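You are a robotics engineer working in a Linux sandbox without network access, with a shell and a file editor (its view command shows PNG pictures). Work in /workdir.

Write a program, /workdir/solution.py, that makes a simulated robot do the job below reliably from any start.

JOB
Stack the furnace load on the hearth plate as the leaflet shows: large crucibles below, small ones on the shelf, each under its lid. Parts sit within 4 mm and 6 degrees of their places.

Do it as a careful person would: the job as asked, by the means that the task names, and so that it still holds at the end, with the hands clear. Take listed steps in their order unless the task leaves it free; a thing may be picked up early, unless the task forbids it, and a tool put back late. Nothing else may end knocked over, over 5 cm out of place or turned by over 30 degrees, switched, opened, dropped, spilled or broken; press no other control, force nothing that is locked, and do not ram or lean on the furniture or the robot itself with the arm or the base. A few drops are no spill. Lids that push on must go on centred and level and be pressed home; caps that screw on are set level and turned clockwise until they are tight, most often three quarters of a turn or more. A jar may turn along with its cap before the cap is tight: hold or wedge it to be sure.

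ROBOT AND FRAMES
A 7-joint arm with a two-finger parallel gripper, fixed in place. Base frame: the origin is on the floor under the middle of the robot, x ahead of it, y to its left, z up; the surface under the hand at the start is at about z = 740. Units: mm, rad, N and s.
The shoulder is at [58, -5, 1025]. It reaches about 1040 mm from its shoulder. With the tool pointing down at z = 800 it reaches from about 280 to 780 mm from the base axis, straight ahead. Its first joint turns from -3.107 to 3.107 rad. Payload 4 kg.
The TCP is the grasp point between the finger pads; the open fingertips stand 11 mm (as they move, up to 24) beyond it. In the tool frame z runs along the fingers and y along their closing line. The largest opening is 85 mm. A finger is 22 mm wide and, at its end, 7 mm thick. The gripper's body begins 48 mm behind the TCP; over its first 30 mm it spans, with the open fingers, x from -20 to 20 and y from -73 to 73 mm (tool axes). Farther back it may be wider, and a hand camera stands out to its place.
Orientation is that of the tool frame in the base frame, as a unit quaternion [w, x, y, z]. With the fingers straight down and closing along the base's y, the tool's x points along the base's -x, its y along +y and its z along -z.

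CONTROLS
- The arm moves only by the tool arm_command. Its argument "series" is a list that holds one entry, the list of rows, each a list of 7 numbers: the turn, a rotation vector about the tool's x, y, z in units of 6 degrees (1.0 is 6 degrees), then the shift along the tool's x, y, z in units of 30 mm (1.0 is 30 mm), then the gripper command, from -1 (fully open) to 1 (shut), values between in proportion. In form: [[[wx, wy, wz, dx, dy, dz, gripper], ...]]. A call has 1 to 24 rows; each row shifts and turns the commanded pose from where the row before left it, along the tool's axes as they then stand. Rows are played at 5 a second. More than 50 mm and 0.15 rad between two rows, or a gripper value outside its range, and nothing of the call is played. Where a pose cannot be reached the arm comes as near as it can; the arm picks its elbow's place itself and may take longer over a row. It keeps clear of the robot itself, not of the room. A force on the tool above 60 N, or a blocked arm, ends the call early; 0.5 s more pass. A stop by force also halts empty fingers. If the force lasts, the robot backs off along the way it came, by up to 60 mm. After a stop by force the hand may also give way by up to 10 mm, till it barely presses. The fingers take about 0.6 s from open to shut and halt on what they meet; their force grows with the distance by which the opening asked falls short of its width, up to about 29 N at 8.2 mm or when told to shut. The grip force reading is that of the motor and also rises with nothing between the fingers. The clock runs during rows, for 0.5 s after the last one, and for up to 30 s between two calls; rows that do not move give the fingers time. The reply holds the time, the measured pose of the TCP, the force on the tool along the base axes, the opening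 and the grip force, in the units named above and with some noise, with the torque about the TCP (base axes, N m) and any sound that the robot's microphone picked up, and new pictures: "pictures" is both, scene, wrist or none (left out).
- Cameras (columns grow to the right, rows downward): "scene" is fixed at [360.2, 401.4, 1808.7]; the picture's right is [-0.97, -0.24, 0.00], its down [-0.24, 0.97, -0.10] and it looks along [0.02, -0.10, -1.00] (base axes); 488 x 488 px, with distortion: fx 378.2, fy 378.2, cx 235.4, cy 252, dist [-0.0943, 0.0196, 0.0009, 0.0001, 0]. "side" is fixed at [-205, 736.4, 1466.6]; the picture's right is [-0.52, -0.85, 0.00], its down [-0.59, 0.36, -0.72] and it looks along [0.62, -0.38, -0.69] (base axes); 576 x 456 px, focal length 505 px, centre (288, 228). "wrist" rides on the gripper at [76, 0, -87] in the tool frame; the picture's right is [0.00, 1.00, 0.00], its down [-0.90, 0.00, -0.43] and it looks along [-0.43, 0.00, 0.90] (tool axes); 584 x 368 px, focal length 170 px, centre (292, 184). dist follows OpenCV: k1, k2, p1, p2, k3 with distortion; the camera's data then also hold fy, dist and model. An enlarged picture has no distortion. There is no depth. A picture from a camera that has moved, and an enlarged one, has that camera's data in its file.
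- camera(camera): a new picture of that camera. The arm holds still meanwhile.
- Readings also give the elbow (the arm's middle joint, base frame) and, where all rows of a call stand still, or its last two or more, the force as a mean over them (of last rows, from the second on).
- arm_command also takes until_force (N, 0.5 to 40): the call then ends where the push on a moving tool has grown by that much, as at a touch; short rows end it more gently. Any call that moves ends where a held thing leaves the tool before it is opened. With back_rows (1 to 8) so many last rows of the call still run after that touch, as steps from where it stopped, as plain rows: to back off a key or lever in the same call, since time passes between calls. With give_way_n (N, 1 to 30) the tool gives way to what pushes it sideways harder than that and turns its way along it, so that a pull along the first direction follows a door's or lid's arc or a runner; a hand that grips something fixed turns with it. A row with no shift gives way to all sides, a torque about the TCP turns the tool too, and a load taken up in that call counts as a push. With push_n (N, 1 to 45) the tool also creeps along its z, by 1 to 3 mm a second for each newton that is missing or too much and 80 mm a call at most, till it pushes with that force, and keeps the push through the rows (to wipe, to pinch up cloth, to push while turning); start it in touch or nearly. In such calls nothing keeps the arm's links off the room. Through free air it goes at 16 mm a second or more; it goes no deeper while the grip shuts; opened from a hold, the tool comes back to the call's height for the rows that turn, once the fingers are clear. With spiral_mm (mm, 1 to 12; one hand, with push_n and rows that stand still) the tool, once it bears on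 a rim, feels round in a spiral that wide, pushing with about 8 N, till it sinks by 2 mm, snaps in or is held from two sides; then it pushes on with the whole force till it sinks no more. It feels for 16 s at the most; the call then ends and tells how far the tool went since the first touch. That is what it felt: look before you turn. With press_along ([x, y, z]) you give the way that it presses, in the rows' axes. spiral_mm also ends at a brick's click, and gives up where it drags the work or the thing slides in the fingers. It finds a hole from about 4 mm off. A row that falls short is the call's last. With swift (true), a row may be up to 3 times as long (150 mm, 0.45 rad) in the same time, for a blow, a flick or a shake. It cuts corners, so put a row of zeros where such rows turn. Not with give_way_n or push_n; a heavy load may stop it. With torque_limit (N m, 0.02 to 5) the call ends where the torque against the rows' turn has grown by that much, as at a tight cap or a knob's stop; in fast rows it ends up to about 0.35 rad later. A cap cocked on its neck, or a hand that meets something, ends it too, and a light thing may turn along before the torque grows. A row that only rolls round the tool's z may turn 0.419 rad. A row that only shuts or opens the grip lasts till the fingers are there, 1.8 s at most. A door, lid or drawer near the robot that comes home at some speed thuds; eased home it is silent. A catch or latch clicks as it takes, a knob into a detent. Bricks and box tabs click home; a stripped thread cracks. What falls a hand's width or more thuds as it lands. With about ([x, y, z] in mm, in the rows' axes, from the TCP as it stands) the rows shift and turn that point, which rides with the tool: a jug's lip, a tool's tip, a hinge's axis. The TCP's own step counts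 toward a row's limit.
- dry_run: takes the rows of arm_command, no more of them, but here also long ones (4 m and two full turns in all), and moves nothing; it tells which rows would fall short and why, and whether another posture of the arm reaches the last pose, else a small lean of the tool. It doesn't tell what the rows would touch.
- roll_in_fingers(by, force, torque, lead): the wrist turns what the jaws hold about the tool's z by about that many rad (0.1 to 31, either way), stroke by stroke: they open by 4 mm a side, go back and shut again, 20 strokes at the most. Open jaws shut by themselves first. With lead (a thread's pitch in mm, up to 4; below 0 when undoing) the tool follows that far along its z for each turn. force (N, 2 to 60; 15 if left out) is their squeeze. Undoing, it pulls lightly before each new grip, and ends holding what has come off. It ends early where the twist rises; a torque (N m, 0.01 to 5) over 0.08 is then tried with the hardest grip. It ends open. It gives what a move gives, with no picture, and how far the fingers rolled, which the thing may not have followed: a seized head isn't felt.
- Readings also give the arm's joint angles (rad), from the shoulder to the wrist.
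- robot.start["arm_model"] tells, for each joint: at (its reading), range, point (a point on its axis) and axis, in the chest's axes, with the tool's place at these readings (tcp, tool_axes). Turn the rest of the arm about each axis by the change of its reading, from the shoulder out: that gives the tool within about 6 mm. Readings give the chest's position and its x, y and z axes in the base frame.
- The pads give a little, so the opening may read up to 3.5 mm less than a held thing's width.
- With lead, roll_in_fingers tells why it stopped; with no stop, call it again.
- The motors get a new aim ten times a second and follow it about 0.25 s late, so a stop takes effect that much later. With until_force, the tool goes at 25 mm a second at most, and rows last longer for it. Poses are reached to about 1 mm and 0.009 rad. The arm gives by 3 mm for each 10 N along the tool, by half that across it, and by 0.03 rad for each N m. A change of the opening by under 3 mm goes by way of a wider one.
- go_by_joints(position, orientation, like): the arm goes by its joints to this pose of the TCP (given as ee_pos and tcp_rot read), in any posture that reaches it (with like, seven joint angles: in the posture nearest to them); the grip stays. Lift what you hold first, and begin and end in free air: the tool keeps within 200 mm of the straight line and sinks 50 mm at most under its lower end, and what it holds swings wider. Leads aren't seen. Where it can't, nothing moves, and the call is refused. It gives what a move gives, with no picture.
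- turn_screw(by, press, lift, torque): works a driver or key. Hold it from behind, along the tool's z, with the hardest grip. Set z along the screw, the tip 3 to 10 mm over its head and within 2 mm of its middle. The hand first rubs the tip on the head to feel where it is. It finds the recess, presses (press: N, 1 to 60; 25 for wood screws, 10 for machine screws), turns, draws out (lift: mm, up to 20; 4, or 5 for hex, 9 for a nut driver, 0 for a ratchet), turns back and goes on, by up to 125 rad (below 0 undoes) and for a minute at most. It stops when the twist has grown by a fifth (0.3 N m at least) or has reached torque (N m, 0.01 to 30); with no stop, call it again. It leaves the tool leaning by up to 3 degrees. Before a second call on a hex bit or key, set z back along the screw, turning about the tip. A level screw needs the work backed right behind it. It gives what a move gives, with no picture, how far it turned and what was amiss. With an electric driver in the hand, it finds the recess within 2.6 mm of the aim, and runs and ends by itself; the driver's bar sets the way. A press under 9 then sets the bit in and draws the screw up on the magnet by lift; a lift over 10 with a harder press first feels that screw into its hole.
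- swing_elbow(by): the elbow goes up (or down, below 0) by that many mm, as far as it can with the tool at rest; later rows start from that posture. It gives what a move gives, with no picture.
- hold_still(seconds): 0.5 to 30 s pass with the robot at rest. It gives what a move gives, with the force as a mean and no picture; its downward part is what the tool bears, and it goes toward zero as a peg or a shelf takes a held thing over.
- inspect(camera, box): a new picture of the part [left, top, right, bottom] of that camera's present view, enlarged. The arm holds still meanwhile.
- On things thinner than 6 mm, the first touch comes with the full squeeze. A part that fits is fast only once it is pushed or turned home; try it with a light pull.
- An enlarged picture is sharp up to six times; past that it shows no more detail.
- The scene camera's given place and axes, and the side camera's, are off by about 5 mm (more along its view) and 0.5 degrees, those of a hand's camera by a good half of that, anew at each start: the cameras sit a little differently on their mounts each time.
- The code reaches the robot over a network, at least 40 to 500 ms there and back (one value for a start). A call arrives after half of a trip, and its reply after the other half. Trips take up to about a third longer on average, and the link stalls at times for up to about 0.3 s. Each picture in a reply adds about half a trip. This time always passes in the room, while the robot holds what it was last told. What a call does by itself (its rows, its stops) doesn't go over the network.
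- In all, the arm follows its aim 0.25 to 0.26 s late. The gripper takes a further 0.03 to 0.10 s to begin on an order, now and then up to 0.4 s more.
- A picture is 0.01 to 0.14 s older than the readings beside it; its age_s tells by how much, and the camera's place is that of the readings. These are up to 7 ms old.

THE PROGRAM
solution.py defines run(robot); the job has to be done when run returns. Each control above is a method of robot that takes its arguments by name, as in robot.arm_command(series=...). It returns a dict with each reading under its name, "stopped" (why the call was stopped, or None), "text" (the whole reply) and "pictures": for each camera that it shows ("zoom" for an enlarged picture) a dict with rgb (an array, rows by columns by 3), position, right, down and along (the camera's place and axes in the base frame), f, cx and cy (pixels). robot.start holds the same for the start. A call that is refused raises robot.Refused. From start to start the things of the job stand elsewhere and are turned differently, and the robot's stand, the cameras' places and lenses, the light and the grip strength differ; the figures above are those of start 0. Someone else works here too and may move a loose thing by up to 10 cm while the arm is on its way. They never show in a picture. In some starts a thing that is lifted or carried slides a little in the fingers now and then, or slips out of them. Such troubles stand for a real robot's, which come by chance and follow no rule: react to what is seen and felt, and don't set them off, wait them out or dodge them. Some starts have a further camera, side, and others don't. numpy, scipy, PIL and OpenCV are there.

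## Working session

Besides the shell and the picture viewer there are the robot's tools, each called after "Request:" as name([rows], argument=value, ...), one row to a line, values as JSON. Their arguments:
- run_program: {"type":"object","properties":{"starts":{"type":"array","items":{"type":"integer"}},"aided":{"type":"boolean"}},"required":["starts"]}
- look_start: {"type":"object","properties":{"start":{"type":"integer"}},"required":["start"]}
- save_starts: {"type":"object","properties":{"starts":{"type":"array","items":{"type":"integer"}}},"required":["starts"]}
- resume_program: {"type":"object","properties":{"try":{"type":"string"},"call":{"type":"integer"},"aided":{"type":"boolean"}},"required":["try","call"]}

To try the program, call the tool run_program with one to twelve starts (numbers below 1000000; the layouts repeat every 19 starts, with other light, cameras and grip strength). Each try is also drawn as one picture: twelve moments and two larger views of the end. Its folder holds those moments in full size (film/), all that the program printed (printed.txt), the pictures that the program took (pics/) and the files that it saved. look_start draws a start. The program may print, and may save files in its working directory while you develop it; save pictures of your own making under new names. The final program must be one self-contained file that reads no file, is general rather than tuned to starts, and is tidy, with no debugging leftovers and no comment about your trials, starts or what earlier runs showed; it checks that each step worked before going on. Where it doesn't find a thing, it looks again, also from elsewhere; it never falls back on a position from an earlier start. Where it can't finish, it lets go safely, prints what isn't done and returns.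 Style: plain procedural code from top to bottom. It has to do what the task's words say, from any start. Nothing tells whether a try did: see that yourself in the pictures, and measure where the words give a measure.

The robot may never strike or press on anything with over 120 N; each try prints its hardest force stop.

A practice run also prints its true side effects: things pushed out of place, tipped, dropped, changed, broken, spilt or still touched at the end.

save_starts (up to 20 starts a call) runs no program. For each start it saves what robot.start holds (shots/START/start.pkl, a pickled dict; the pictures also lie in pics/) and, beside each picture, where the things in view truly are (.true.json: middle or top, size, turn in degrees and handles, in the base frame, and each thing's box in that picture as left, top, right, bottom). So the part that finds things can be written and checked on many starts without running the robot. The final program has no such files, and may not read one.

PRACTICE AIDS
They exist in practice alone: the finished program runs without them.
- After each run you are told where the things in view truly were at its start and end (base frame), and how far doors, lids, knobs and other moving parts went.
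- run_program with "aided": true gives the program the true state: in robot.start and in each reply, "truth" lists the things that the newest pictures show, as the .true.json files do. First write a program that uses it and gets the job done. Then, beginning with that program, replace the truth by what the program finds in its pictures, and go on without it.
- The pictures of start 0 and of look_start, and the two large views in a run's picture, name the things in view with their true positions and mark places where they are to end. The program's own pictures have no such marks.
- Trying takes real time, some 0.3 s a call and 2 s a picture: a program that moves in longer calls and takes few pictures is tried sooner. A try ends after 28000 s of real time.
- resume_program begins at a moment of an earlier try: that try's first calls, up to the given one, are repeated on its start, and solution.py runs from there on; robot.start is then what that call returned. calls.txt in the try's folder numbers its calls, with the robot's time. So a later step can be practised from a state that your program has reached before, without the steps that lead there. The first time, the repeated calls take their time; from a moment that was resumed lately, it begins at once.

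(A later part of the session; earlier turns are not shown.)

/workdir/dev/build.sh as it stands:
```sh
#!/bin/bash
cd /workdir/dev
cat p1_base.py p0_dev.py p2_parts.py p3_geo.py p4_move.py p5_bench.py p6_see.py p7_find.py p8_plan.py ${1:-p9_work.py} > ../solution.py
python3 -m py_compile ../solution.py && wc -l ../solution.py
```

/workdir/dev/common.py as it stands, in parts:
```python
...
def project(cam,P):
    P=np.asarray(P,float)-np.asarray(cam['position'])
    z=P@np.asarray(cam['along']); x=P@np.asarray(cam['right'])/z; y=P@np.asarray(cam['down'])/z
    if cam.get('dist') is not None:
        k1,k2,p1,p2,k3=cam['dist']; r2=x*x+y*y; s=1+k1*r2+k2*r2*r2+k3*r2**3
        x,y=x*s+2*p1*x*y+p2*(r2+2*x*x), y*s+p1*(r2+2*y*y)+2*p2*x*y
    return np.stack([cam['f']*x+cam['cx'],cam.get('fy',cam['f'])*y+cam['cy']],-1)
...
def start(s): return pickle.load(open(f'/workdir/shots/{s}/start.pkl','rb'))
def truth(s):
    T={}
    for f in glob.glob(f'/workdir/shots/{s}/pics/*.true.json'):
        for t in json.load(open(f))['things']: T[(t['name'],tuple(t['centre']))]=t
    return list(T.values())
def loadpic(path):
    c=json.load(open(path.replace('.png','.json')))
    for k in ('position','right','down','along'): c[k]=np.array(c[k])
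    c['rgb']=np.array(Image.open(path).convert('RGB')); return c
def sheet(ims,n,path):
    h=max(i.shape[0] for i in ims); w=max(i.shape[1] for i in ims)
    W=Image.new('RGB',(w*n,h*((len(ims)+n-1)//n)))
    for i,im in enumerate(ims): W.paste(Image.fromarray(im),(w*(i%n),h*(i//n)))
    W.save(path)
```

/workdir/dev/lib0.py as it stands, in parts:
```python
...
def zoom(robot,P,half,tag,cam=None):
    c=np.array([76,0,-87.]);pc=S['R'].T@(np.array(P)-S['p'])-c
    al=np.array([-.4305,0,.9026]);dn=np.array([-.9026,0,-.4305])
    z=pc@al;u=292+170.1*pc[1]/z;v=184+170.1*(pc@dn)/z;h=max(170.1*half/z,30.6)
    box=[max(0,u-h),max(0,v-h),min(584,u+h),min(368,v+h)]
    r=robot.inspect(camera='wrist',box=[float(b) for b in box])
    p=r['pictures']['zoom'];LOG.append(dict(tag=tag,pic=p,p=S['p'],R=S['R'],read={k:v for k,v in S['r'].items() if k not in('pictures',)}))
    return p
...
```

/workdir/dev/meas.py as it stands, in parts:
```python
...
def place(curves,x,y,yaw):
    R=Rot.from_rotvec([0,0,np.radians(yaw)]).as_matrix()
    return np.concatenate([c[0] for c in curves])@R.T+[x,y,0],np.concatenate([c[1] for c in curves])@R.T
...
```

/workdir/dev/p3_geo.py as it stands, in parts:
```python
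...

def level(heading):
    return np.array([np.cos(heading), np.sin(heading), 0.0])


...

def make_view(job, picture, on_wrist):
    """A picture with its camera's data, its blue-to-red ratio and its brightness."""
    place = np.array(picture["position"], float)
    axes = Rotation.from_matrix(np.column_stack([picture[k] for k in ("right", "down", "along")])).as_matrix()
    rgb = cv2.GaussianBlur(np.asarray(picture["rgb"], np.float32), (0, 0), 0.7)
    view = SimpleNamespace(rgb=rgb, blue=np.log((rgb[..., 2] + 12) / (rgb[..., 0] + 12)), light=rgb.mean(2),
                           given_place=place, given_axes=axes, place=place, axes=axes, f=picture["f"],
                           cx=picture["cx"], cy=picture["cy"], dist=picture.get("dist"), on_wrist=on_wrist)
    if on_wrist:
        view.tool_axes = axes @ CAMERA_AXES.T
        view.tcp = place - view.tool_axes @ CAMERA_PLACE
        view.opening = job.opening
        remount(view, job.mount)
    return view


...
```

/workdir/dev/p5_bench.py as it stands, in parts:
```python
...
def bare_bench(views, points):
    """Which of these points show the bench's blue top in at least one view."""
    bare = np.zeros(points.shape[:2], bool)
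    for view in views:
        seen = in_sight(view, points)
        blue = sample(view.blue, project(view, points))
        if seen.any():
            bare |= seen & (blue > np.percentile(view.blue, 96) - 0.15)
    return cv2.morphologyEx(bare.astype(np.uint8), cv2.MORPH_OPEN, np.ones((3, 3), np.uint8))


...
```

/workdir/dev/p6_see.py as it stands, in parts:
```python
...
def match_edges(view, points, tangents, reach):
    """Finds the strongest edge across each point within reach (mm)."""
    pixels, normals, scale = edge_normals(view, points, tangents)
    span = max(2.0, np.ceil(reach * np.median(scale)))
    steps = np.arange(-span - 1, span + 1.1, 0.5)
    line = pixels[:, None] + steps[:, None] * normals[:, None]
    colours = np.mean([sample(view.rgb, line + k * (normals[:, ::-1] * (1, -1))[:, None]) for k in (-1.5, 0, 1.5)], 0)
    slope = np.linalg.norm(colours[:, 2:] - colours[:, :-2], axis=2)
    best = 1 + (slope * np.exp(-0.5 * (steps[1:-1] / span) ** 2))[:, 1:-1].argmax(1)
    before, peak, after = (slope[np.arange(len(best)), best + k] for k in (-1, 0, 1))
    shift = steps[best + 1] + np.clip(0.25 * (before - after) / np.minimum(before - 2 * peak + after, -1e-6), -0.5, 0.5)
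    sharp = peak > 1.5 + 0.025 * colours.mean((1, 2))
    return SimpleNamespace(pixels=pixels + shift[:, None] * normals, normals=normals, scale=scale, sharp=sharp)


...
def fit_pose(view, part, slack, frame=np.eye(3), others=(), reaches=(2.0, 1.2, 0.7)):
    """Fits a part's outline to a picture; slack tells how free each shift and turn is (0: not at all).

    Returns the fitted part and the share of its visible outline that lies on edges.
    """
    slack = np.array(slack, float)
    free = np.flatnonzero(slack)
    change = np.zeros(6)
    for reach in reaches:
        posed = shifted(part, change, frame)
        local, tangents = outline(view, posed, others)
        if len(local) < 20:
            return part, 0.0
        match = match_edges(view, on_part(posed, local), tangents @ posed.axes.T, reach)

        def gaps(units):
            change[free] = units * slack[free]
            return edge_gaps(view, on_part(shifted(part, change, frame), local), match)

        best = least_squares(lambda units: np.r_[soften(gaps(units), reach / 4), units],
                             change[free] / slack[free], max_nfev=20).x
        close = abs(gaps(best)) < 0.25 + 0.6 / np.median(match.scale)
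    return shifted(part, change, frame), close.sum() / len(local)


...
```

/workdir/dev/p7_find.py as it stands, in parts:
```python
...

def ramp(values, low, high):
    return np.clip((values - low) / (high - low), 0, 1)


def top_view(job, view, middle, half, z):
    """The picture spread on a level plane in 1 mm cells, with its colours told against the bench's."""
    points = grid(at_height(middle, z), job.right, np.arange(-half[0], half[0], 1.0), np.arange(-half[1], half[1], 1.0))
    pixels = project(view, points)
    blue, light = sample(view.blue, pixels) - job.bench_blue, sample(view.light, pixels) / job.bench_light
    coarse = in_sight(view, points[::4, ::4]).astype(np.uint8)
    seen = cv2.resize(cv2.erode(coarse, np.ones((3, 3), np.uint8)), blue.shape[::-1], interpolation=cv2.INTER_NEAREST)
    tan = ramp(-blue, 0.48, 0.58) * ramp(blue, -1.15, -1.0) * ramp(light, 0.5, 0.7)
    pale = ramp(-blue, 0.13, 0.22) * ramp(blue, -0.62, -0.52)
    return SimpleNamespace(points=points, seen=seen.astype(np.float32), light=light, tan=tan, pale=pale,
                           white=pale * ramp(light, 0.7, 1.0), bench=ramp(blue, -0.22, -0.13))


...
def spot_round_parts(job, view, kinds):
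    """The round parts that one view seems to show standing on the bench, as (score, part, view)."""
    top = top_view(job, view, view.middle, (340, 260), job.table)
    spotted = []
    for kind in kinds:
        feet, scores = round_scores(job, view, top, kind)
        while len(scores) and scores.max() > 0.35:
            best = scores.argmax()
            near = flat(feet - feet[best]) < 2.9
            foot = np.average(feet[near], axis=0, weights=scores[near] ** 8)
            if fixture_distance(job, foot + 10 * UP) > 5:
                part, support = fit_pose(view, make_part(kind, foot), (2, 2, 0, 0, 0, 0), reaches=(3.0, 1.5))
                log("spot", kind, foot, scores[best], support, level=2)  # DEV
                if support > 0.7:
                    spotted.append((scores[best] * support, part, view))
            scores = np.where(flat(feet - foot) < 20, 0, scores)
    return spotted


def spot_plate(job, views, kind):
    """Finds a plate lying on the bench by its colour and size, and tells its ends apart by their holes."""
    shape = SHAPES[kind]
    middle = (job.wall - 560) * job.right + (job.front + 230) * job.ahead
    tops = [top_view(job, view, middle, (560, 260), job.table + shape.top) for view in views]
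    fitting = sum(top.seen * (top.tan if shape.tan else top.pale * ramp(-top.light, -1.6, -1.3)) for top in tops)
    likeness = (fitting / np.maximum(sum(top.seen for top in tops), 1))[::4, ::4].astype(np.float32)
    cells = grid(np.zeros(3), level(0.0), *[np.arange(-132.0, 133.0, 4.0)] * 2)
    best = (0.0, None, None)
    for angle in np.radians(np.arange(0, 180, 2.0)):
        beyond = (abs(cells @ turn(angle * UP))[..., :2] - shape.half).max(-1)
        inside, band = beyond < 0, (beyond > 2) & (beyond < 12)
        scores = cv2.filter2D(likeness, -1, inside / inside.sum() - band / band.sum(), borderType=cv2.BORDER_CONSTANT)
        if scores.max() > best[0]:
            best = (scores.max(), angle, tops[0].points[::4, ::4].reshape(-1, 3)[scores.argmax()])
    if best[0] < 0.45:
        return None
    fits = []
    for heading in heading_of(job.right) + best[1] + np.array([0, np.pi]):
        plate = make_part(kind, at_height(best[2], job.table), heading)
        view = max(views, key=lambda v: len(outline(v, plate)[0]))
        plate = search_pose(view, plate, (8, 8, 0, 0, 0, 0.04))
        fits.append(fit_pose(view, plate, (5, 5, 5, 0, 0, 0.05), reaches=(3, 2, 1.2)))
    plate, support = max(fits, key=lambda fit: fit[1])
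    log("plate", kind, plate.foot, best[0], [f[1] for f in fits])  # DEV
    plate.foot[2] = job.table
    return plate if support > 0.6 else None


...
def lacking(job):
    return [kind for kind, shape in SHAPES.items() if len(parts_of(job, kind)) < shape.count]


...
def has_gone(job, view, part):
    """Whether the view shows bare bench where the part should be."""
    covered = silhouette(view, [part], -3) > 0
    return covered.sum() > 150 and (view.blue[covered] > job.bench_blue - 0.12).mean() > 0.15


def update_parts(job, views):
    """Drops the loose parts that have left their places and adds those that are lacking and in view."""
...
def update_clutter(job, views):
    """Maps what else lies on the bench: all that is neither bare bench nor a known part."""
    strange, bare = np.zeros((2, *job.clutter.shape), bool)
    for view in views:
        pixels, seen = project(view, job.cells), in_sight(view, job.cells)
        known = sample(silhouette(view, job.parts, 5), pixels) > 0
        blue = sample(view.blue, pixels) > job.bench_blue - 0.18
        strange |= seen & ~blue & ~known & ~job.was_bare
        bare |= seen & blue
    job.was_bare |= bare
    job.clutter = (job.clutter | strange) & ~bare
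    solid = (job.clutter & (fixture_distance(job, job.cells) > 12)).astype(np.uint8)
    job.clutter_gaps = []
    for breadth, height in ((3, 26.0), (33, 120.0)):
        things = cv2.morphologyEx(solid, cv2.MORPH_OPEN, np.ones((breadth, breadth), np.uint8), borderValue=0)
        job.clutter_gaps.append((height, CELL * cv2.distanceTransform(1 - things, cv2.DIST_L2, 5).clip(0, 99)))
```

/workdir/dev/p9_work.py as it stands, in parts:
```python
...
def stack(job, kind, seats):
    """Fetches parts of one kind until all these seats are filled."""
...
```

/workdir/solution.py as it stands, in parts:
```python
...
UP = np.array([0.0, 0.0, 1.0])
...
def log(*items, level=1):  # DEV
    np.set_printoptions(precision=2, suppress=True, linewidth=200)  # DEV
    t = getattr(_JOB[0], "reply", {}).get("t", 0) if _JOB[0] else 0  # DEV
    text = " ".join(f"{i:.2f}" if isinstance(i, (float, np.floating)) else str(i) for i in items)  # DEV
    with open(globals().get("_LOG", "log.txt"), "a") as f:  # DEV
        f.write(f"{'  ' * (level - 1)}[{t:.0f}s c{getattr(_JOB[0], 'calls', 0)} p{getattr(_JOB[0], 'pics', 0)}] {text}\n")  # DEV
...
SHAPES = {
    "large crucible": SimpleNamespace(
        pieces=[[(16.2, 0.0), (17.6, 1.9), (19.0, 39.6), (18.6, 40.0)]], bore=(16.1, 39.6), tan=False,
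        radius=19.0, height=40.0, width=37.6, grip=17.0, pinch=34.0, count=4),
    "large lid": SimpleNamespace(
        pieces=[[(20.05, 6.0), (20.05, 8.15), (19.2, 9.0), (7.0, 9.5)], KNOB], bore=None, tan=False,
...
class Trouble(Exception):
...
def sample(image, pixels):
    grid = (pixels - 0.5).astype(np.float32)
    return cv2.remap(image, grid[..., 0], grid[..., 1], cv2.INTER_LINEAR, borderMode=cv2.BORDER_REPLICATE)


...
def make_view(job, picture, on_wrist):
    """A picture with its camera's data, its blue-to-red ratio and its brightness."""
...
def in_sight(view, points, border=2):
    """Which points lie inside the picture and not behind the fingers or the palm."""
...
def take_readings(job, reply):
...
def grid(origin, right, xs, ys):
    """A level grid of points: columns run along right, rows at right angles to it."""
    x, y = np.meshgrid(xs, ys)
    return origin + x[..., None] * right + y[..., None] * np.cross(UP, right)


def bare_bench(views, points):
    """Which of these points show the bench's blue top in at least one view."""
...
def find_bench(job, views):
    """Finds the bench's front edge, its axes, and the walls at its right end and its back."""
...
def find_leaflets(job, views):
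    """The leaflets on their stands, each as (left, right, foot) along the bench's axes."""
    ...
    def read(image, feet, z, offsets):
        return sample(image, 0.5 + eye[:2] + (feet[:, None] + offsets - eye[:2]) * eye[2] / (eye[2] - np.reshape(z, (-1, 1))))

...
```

```bash
cd /workdir/dev; cat > c1.py <<'EOF'
import sys,time
_LOG='/tmp/log.txt'
exec(open('../solution.py').read())
import common
rows=[]
for s in list(range(19))+list(range(100,140)):
    st=common.start(s)
    job=SimpleNamespace(mount=np.zeros(6),table=740.0,parts=[],hearth=None,load=None,grip=-1)
    take_readings(job,st)
    first=[make_view(job,p,k=='wrist') for k,p in st['pictures'].items()]
    find_bench(job,first);find_leaflets(job,first)
    w=[v for v in first if v.on_wrist][0]
    pts=grid(job.table*UP,job.right,np.arange(job.wall-900,job.wall,4.),job.front+np.arange(0,400,4.))
    m=(bare_bench([w],pts)>0)&in_sight(w,pts)
    c=np.median(sample(w.rgb,project(w,pts))[m],0)
    T=common.truth(s)
    sh=[t for t in T if t['name']=='furnace shelf'][0]; h=[t for t in T if t['name']=='hearth plate'][0]
    def col(t,z):
        p=np.array(t['centre'],float);p[2]=z
        q=p+np.array([[dx,dy,0] for dx in range(-45,46,5) for dy in range(-45,46,5)])[None]
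        return np.median(sample(w.rgb,project(w,q))[0],0)
    rows.append((s,c,col(sh,752),col(h,760),round(job.wall),round(job.front),round(job.back),len(job.leaflets)))
rows.sort(key=lambda r:r[1].mean())
for s,c,a,b,*r in rows:
    bl=lambda c:np.log((c[2]+12)/(c[0]+12))
    print(s,c.round().astype(int),f'{bl(c):.2f}','shelf',a.round().astype(int),f'{bl(a)-bl(c):.2f}','hearth',f'{bl(b)-bl(c):.2f} {b.mean()/c.mean():.2f}',r[-1])
EOF
python3 c1.py
```

```text
109 [72 72 72] 0.01 shelf [88 65 41] -0.65 hearth -0.30 0.80 2
116 [72 75 78] 0.06 shelf [194 146  94] -0.73 hearth -0.29 0.99 2
112 [79 83 92] 0.14 shelf [194 148 101] -0.74 hearth -0.29 0.90 2
10 [ 76  91 104] 0.28 shelf [208 178 128] -0.73 hearth -0.31 0.98 2
121 [83 92 99] 0.16 shelf [185 150 100] -0.72 hearth -0.28 0.89 2
136 [ 73  90 111] 0.37 shelf [199 176 135] -0.73 hearth -0.30 1.00 2
13 [ 77  92 105] 0.27 shelf [167 142 100] -0.73 hearth -0.29 0.88 2
100 [85 94 97] 0.12 shelf [224 180 116] -0.72 hearth -0.29 1.03 2
9 [ 82  94 101] 0.17 shelf [46 43 36] -0.36 hearth -0.29 0.79 2
125 [ 87  94 102] 0.14 shelf [192 152 101] -0.73 hearth -0.28 0.84 2
1 [ 82  94 108] 0.24 shelf [184 151 106] -0.74 hearth -0.30 0.81 2
106 [ 86  95 107] 0.20 shelf [231 187 133] -0.71 hearth -0.30 1.03 2
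134 [ 88  96 104] 0.15 shelf [191 155 106] -0.70 hearth -0.29 0.93 2
135 [ 84  97 110] 0.24 shelf [219 186 134] -0.70 hearth -0.30 1.01 2
2 [ 85  99 109] 0.22 shelf [184 155 105] -0.75 hearth -0.29 0.92 2
108 [ 84  97 114] 0.27 shelf [187 156 113] -0.74 hearth -0.29 0.90 2
139 [ 89 100 108] 0.17 shelf [199 162 108] -0.74 hearth -0.30 0.92 2
138 [ 87  99 110] 0.21 shelf [181 149 104] -0.72 hearth -0.29 0.84 2
111 [ 85  97 115] 0.26 shelf [238 199 149] -0.71 hearth -0.30 1.05 2
105 [ 89  99 111] 0.20 shelf [208 168 116] -0.73 hearth -0.30 1.00 2
16 [ 88 101 112] 0.22 shelf [200 167 116] -0.72 hearth -0.29 0.87 2
18 [ 89 101 111] 0.20 shelf [208 170 116] -0.73 hearth -0.30 0.81 2
3 [ 84 102 120] 0.32 shelf [184 159 117] -0.74 hearth -0.30 0.85 2
129 [ 90 101 117] 0.24 shelf [199 163 117] -0.73 hearth -0.30 0.87 2
5 [ 97 103 110] 0.11 shelf [215 165 110] -0.73 hearth -0.30 0.90 2
14 [ 93 103 115] 0.19 shelf [211 171 120] -0.72 hearth -0.30 0.86 2
137 [ 90 103 120] 0.26 shelf [208 173 125] -0.73 hearth -0.29 0.89 2
6 [ 91 105 117] 0.22 shelf [252 221 159] -0.65 hearth -0.29 1.09 2
123 [ 94 108 117] 0.20 shelf [204 169 116] -0.72 hearth -0.29 0.85 2
122 [ 99 109 111] 0.11 shelf [51 45 37] -0.35 hearth -0.30 0.83 2
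113 [ 97 107 118] 0.18 shelf [247 207 147] -0.67 hearth -0.30 1.03 2
117 [ 95 107 126] 0.25 shelf [222 181 134] -0.72 hearth -0.30 0.88 2
115 [ 95 109 123] 0.23 shelf [209 176 124] -0.72 hearth -0.29 0.85 2
130 [100 110 119] 0.15 shelf [243 203 140] -0.67 hearth -0.30 1.00 2
110 [105 111 116] 0.09 shelf [252 207 140] -0.64 hearth -0.31 1.00 2
120 [ 97 110 126] 0.23 shelf [244 208 153] -0.67 hearth -0.29 1.00 2
132 [100 112 123] 0.19 shelf [218 178 122] -0.73 hearth -0.31 0.83 2
0 [ 92 112 132] 0.32 shelf [227 207 158] -0.66 hearth -0.29 0.98 2
107 [100 112 124] 0.19 shelf [222 183 127] -0.71 hearth -0.28 0.86 2
11 [ 98 113 129] 0.24 shelf [211 174 123] -0.74 hearth -0.31 0.91 2
4 [ 98 113 130] 0.26 shelf [252 221 164] -0.66 hearth -0.29 1.01 2
128 [104 115 125] 0.16 shelf [225 181 122] -0.73 hearth -0.30 0.89 2
133 [100 114 130] 0.24 shelf [222 184 132] -0.73 hearth -0.30 0.85 2
127 [100 114 132] 0.25 shelf [210 173 125] -0.74 hearth -0.29 0.85 2
124 [112 117 124] 0.09 shelf [254 227 156] -0.55 hearth -0.31 1.02 2
118 [105 117 133] 0.21 shelf [227 186 134] -0.71 hearth -0.31 0.89 2
114 [109 117 130] 0.16 shelf [237 186 129] -0.73 hearth -0.30 0.86 2
12 [103 116 137] 0.25 shelf [254 221 165] -0.66 hearth -0.31 0.99 2
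131 [109 121 132] 0.17 shelf [244 195 130] -0.76 hearth -0.31 0.84 2
119 [108 120 135] 0.21 shelf [244 199 141] -0.72 hearth -0.31 0.89 2
17 [106 120 138] 0.24 shelf [228 186 132] -0.75 hearth -0.31 0.84 2
103 [110 122 139] 0.21 shelf [243 199 145] -0.70 hearth -0.30 0.86 2
104 [105 124 144] 0.28 shelf [247 222 165] -0.66 hearth -0.30 0.98 2
126 [116 127 142] 0.19 shelf [247 206 148] -0.67 hearth -0.29 0.81 2
101 [115 131 153] 0.26 shelf [254 237 177] -0.60 hearth -0.29 0.97 2
15 [128 142 154] 0.17 shelf [254 231 160] -0.61 hearth -0.30 0.89 2
8 [134 146 158] 0.15 shelf [254 239 169] -0.54 hearth -0.29 0.88 2
102 [128 148 165] 0.23 shelf [255 251 188] -0.52 hearth -0.30 0.94 2
7 [133 147 166] 0.21 shelf [254 238 171] -0.58 hearth -0.28 0.88 2
```

```bash
cd /workdir/dev; python3 - <<'EOF'
def edit(f,*pairs):
    s=open(f).read()
    for a,b in zip(pairs[::2],pairs[1::2]):
        assert s.count(a)==1,(f,s.count(a),a)
        s=s.replace(a,b)
    open(f,'w').write(s)
open('ed.py','w').write('''def edit(f,*pairs):
    s=open(f).read()
    for a,b in zip(pairs[::2],pairs[1::2]):
        assert s.count(a)==1,(f,s.count(a),a)
        s=s.replace(a,b)
    open(f,'w').write(s)
''')
edit('p3_geo.py' if 'def make_view' in open('p3_geo.py').read() else 'p4_move.py',
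'''its blue-to-red ratio and its brightness."""''','''its blue-to-red ratio, its brightness and where it is overexposed."""''',
'''light=rgb.mean(2),
                           given_place''','''light=rgb.mean(2),
                           glare=ramp(rgb[..., 0], 230, 248), given_place''',
'''given_axes=axes, place=place, axes=axes, f=picture["f"],
                           cx=picture["cx"], cy=picture["cy"], dist=picture.get("dist"), on_wrist=on_wrist)''',
'''given_axes=axes, place=place, axes=axes,
                           f=picture["f"], cx=picture["cx"], cy=picture["cy"], dist=picture.get("dist"), on_wrist=on_wrist)''',
'''def level(heading):''','''def ramp(values, low, high):
    return np.clip((values - low) / (high - low), 0, 1)


def level(heading):''')
edit('p7_find.py','''def ramp(values, low, high):
    return np.clip((values - low) / (high - low), 0, 1)
''','''def tint(job, view):
    """The picture's blue-to-red ratio against the bench's. Overexposure hides some of the red."""
    blue = view.blue - job.bench_blue
    return blue - view.glare * np.maximum(blue + 0.3, 0.1 * ramp(-blue, 0.4, 0.48))
''',
'sample(view.blue, pixels) - job.bench_blue,','sample(tint(job, view), pixels),',
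'(view.blue[covered] > job.bench_blue - 0.12)','(tint(job, view)[covered] > -0.12)',
'sample(view.blue, pixels) > job.bench_blue - 0.18','sample(tint(job, view), pixels) > -0.18')
edit('p5_bench.py','''        blue = sample(view.blue, project(view, points))
        if seen.any():
            bare |= seen & (blue > np.percentile(view.blue, 96) - 0.15)
''','''        blue = view.blue - view.glare
        bare |= seen & (sample(blue, project(view, points)) > np.percentile(blue, 96) - 0.15)
''')
EOF
./build.sh
cat > d1.py <<'EOF'
# offline detection on the scan pictures of runs
import sys,pickle,time,glob,os
_LOG='/tmp/log.txt'
exec(open('../solution.py').read())
import common
def load(run):
    job=SimpleNamespace(**pickle.load(open(f'../runs/{run}/job.pkl','rb')))
    for p in job.parts: p.shape=SHAPES[p.kind]
    job.opening=85.
    files=sorted(glob.glob(f'../runs/{run}/pics/*zoom.png'))
    return job,files
def view_of(job,f):
    v=make_view(job,common.loadpic(f),True)
    v.middle=v.place+v.axes[:,2]*(job.table-v.place[2])/v.axes[2,2]
    return v
if __name__=='__main__':
  for run in sys.argv[1:]:
    job,files=load(run)
    n=job.pics-4
    views=[view_of(job,f) for f in files[:n]]
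    job.parts=[job.hearth];job.clutter[:]=job.was_bare[:]=False
    open(_LOG,'w').close();t=time.time()
    update_parts(job,views)
    L=open(_LOG).read().split('\n')
    out=[]
    for k in SHAPES:
        sc=[l.split()[-1] for l in L if 'found '+k in l]
        if sc: out.append(k[0]+k.split()[-1][0]+' '+' '.join(x[1:] if x[0]=='0' else '1.0' for x in sc))
    print(run,n,'lack',lacking(job),' | '.join(out),[l.split('] ')[2][:4] for l in L if 'plate shelf' in l],round(time.time()-t,1))
EOF
python3 d1.py 009_start{3,5,6,7,8,10} 007_start{0,1,2,4} 006_start9
```

```text
1377 ../solution.py
009_start3 8 lack [] lc 1.0 .98 .89 .86 | ll .98 .97 .85 .83 | pp .57 .56 .50 | sc 1.0 .92 .87 .86 | sl .96 .94 .92 .82 ['0.94'] 4.0
009_start5 10 lack [] lc .99 .99 .94 .93 | ll .91 .88 .86 .85 | pp .55 .49 .48 | sc .99 .96 .91 .83 | sl .94 .92 .91 .80 ['0.94'] 5.0
009_start6 8 lack [] lc 1.0 .99 .96 .76 | ll .95 .93 .92 .63 | pp .68 .61 .56 | sc .99 .99 .94 .87 | sl .94 .93 .89 .82 ['0.94'] 4.2
009_start7 10 lack ['large lid'] lc 1.0 .96 .87 .77 | ll .83 | pp .59 .57 .54 | sc .99 .99 .88 .87 | sl .99 .90 .89 .77 ['0.94'] 5.8
009_start8 10 lack ['large lid', 'shelf'] lc 1.0 .98 .96 .86 | ll .81 .47 | pp .58 .55 .51 | sc 1.0 .99 .92 .83 | sl .85 .79 .72 .53 [] 5.5
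009_start10 8 lack [] lc .97 .94 .84 .84 | ll .93 .93 .90 .85 | pp .55 .51 .51 | sc 1.0 1.0 .93 .87 | sl .96 .94 .92 .84 ['0.93'] 5.1
007_start0 8 lack [] lc .96 .95 .86 .74 | ll .93 .86 .85 .84 | pp .60 .50 .44 | sc .98 .97 .89 .88 | sl .93 .92 .92 .74 ['0.94'] 5.3
007_start1 10 lack [] lc 1.0 .99 .84 .81 | ll .94 .92 .91 .85 | pp .56 .55 .50 | sc 1.0 .97 .95 .91 | sl .99 .95 .90 .80 ['0.94'] 7.0
007_start2 8 lack ['large lid'] lc 1.0 1.0 .98 .90 | ll 1.0 .93 .84 | pp .54 .51 .48 | sc .98 .97 .95 .85 | sl .92 .92 .85 .83 ['0.94'] 5.1
007_start4 8 lack [] lc .99 .98 .95 .61 | ll .94 .89 .78 .76 | pp .64 .61 .53 | sc 1.0 .99 .97 .91 | sl .93 .92 .92 .90 ['0.95'] 4.4
006_start9 10 lack [] lc 1.0 1.0 .99 .95 | ll .92 .90 .86 .85 | pp .61 .55 .50 | sc 1.0 .98 .98 .88 | sl 1.0 .93 .90 .86 ['0.94'] 6.9
```

```bash
cd /workdir/dev; cat > d2.py <<'EOF'
exec(open('d1.py').read().split("if __name__")[0])
ims=[]
for a in sys.argv[1:]:
    run,n=a.split(':');job,files=load(run);v=view_of(job,files[int(n)-1])
    t=top_view(job,v,v.middle,(290,180),job.table)
    rgb=sample(v.rgb,project(v,t.points))
    ims+= [rgb.astype(np.uint8)[::-1],(np.stack([t.tan,t.white,t.bench],-1)*t.seen[...,None]*255).astype(np.uint8)[::-1]]
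    open(_LOG,'w').close();spot_round_parts(job,v,['large lid']);print(a,open(_LOG).read())
common.sheet(ims,2,'/tmp/a.png')
EOF
python3 d2.py 009_start8:3 009_start7:2 007_start2:2
```

```text
009_start8:3   [0s c0 p0] spot large lid [261.7  536.79 739.22] 1.00 0.62
  [0s c0 p0] spot large lid [271.56 407.77 739.22] 0.99 0.62
  [0s c0 p0] spot large lid [423.6  233.14 739.22] 0.36 0.10

009_start7:2   [0s c0 p0] spot large lid [359.01 451.17 739.56] 1.00 0.65
  [0s c0 p0] spot large lid [132.9  470.18 739.56] 0.99 0.65
  [0s c0 p0] spot large lid [220.87 381.46 739.56] 0.98 0.69
  [0s c0 p0] spot large lid [ 35.56 600.5  739.56] 0.35 0.25

007_start2:2   [0s c0 p0] spot large lid [174.04 530.99 739.89] 1.00 0.84
  [0s c0 p0] spot large lid [274.89 650.53 739.89] 1.00 0.64
```

View /tmp/a.png

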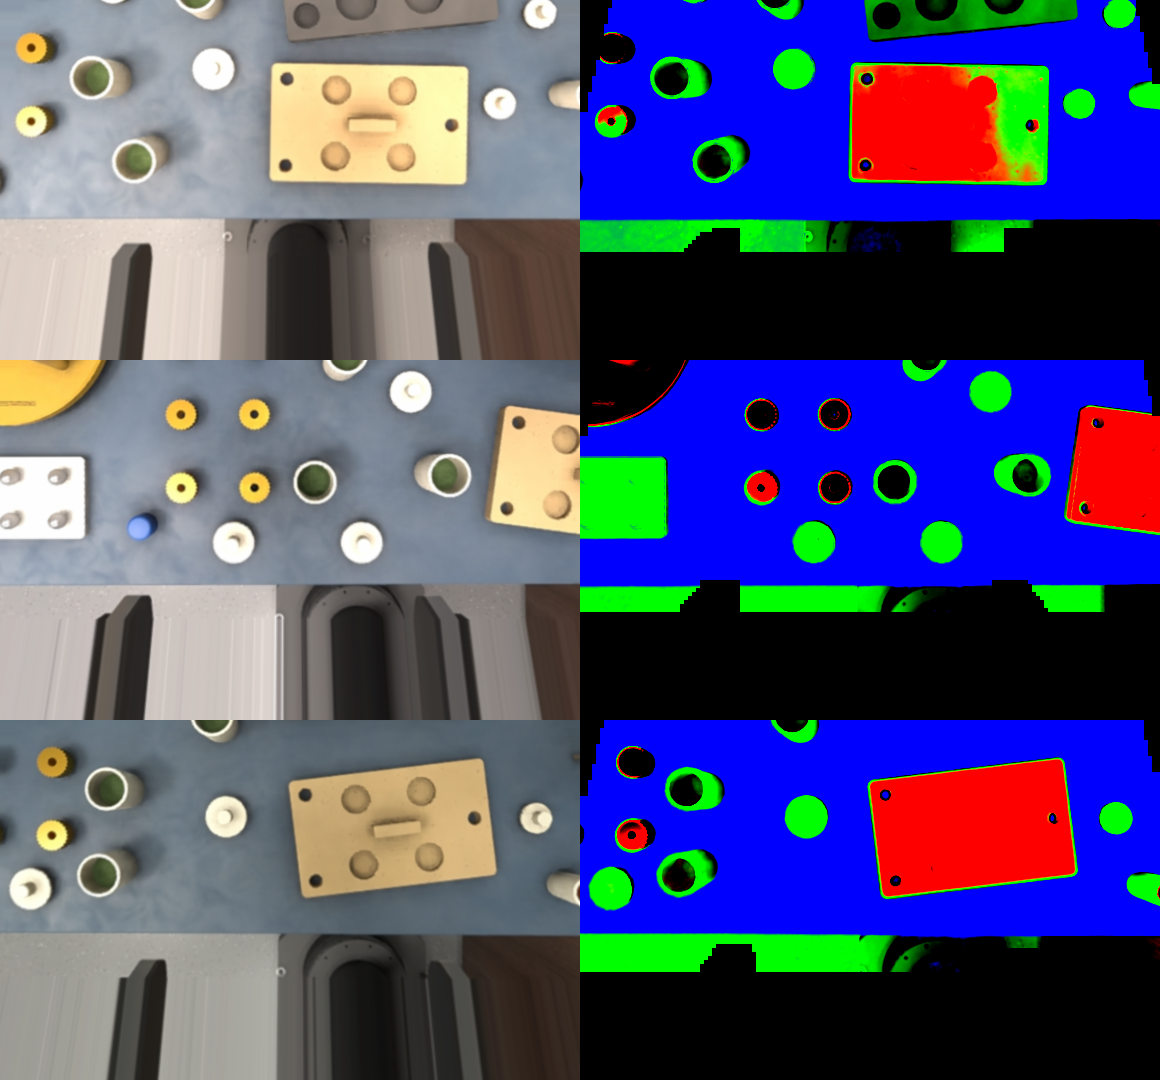

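```bash
cd /workdir/dev; python3 - <<'EOF'
from ed import edit
edit('p6_see.py','''    return SimpleNamespace(pixels=pixels + shift[:, None] * normals, normals=normals, scale=scale, sharp=sharp)
''','''    washed_out = ~sharp & (colours[..., 0].mean(1) > 225)
    return SimpleNamespace(pixels=pixels + shift[:, None] * normals, normals=normals, scale=scale, sharp=sharp,
                           telling=len(points) - washed_out.sum())
''','close.sum() / len(local)','close.sum() / max(match.telling, 20)')
edit('p7_find.py','''light=light, tan=tan, pale=pale,
                           white=pale * ramp(light, 0.7, 1.0), bench=ramp(blue, -0.22, -0.13))''',
'''light=light, tan=tan, pale=pale,
                           white=pale * ramp(light, 0.7, 1.0), bench=ramp(blue, -0.22, -0.13),
                           glare=sample(view.glare, pixels) * ramp(blue, -1.15, -1.0))''',
'''    fitting = sum(top.seen * (top.tan if shape.tan else top.pale * ramp(-top.light, -1.6, -1.3)) for top in tops)
''','''    fitting = sum(top.seen * (np.maximum(top.tan, top.glare) if shape.tan else top.pale * ramp(-top.light, -1.6, -1.3))
                  for top in tops)
''','if support > 0.7:','if support > 0.8 - 0.27 * scores[best]:')
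EOF
./build.sh;python3 d1.py 009_start{3,5,6,7,8,10} 007_start{0,1,2,4} 006_start9
```

```text
1381 ../solution.py
009_start3 8 lack [] lc 1.0 .98 .89 .86 | ll .98 .97 .90 .83 | pp .57 .56 .50 | sc 1.0 .92 .87 .86 | sl .96 .94 .92 .82 ['0.94'] 5.2
009_start5 10 lack [] lc .99 .99 .94 .93 | ll .97 .91 .88 .85 | pp .55 .49 .48 | sc .99 .96 .91 .83 | sl .94 .92 .91 .80 ['0.94'] 6.3
009_start6 8 lack [] lc 1.0 .99 .96 .76 | ll .97 .93 .93 .71 | pp .68 .61 .56 | sc .99 .99 .94 .87 | sl .94 .93 .89 .82 ['0.94'] 5.6
009_start7 10 lack [] lc 1.0 .96 .87 .77 | ll .96 .95 .92 .89 | pp .59 .57 .54 | sc .99 .99 .88 .87 | sl .99 .94 .93 .77 ['0.94'] 6.1
009_start8 10 lack [] lc 1.0 .98 .96 .86 | ll 1.0 .99 .96 .96 | pp .58 .57 .51 | sc 1.0 .99 .92 .83 | sl .99 .99 .87 .85 ['0.94'] 4.9
009_start10 8 lack [] lc .97 .94 .84 .84 | ll .93 .93 .90 .86 | pp .55 .51 .51 | sc 1.0 1.0 .93 .87 | sl .96 .94 .92 .84 ['0.93'] 4.1
007_start0 8 lack [] lc .96 .95 .86 .74 | ll .93 .92 .85 .84 | pp .60 .50 .44 | sc .98 .97 .89 .88 | sl .93 .92 .92 .74 ['0.94'] 3.7
007_start1 10 lack [] lc 1.0 .99 .84 .81 | ll .94 .92 .91 .85 | pp .56 .55 .50 | sc 1.0 .97 .95 .91 | sl .99 .95 .90 .80 ['0.94'] 4.5
007_start2 8 lack [] lc 1.0 1.0 .98 .90 | ll 1.0 .93 .84 .64 | pp .54 .51 .48 | sc .98 .97 .95 .85 | sl .92 .92 .88 .83 ['0.94'] 3.7
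007_start4 8 lack [] lc .99 .98 .95 .61 | ll .94 .89 .81 .78 | pp .64 .61 .53 | sc 1.0 .99 .97 .91 | sl .93 .92 .92 .90 ['0.95'] 3.8
006_start9 10 lack [] lc 1.0 1.0 .99 .95 | ll .92 .90 .86 .85 | pp .61 .55 .50 | sc 1.0 .98 .98 .88 | sl 1.0 .93 .90 .86 ['0.94'] 4.7
```

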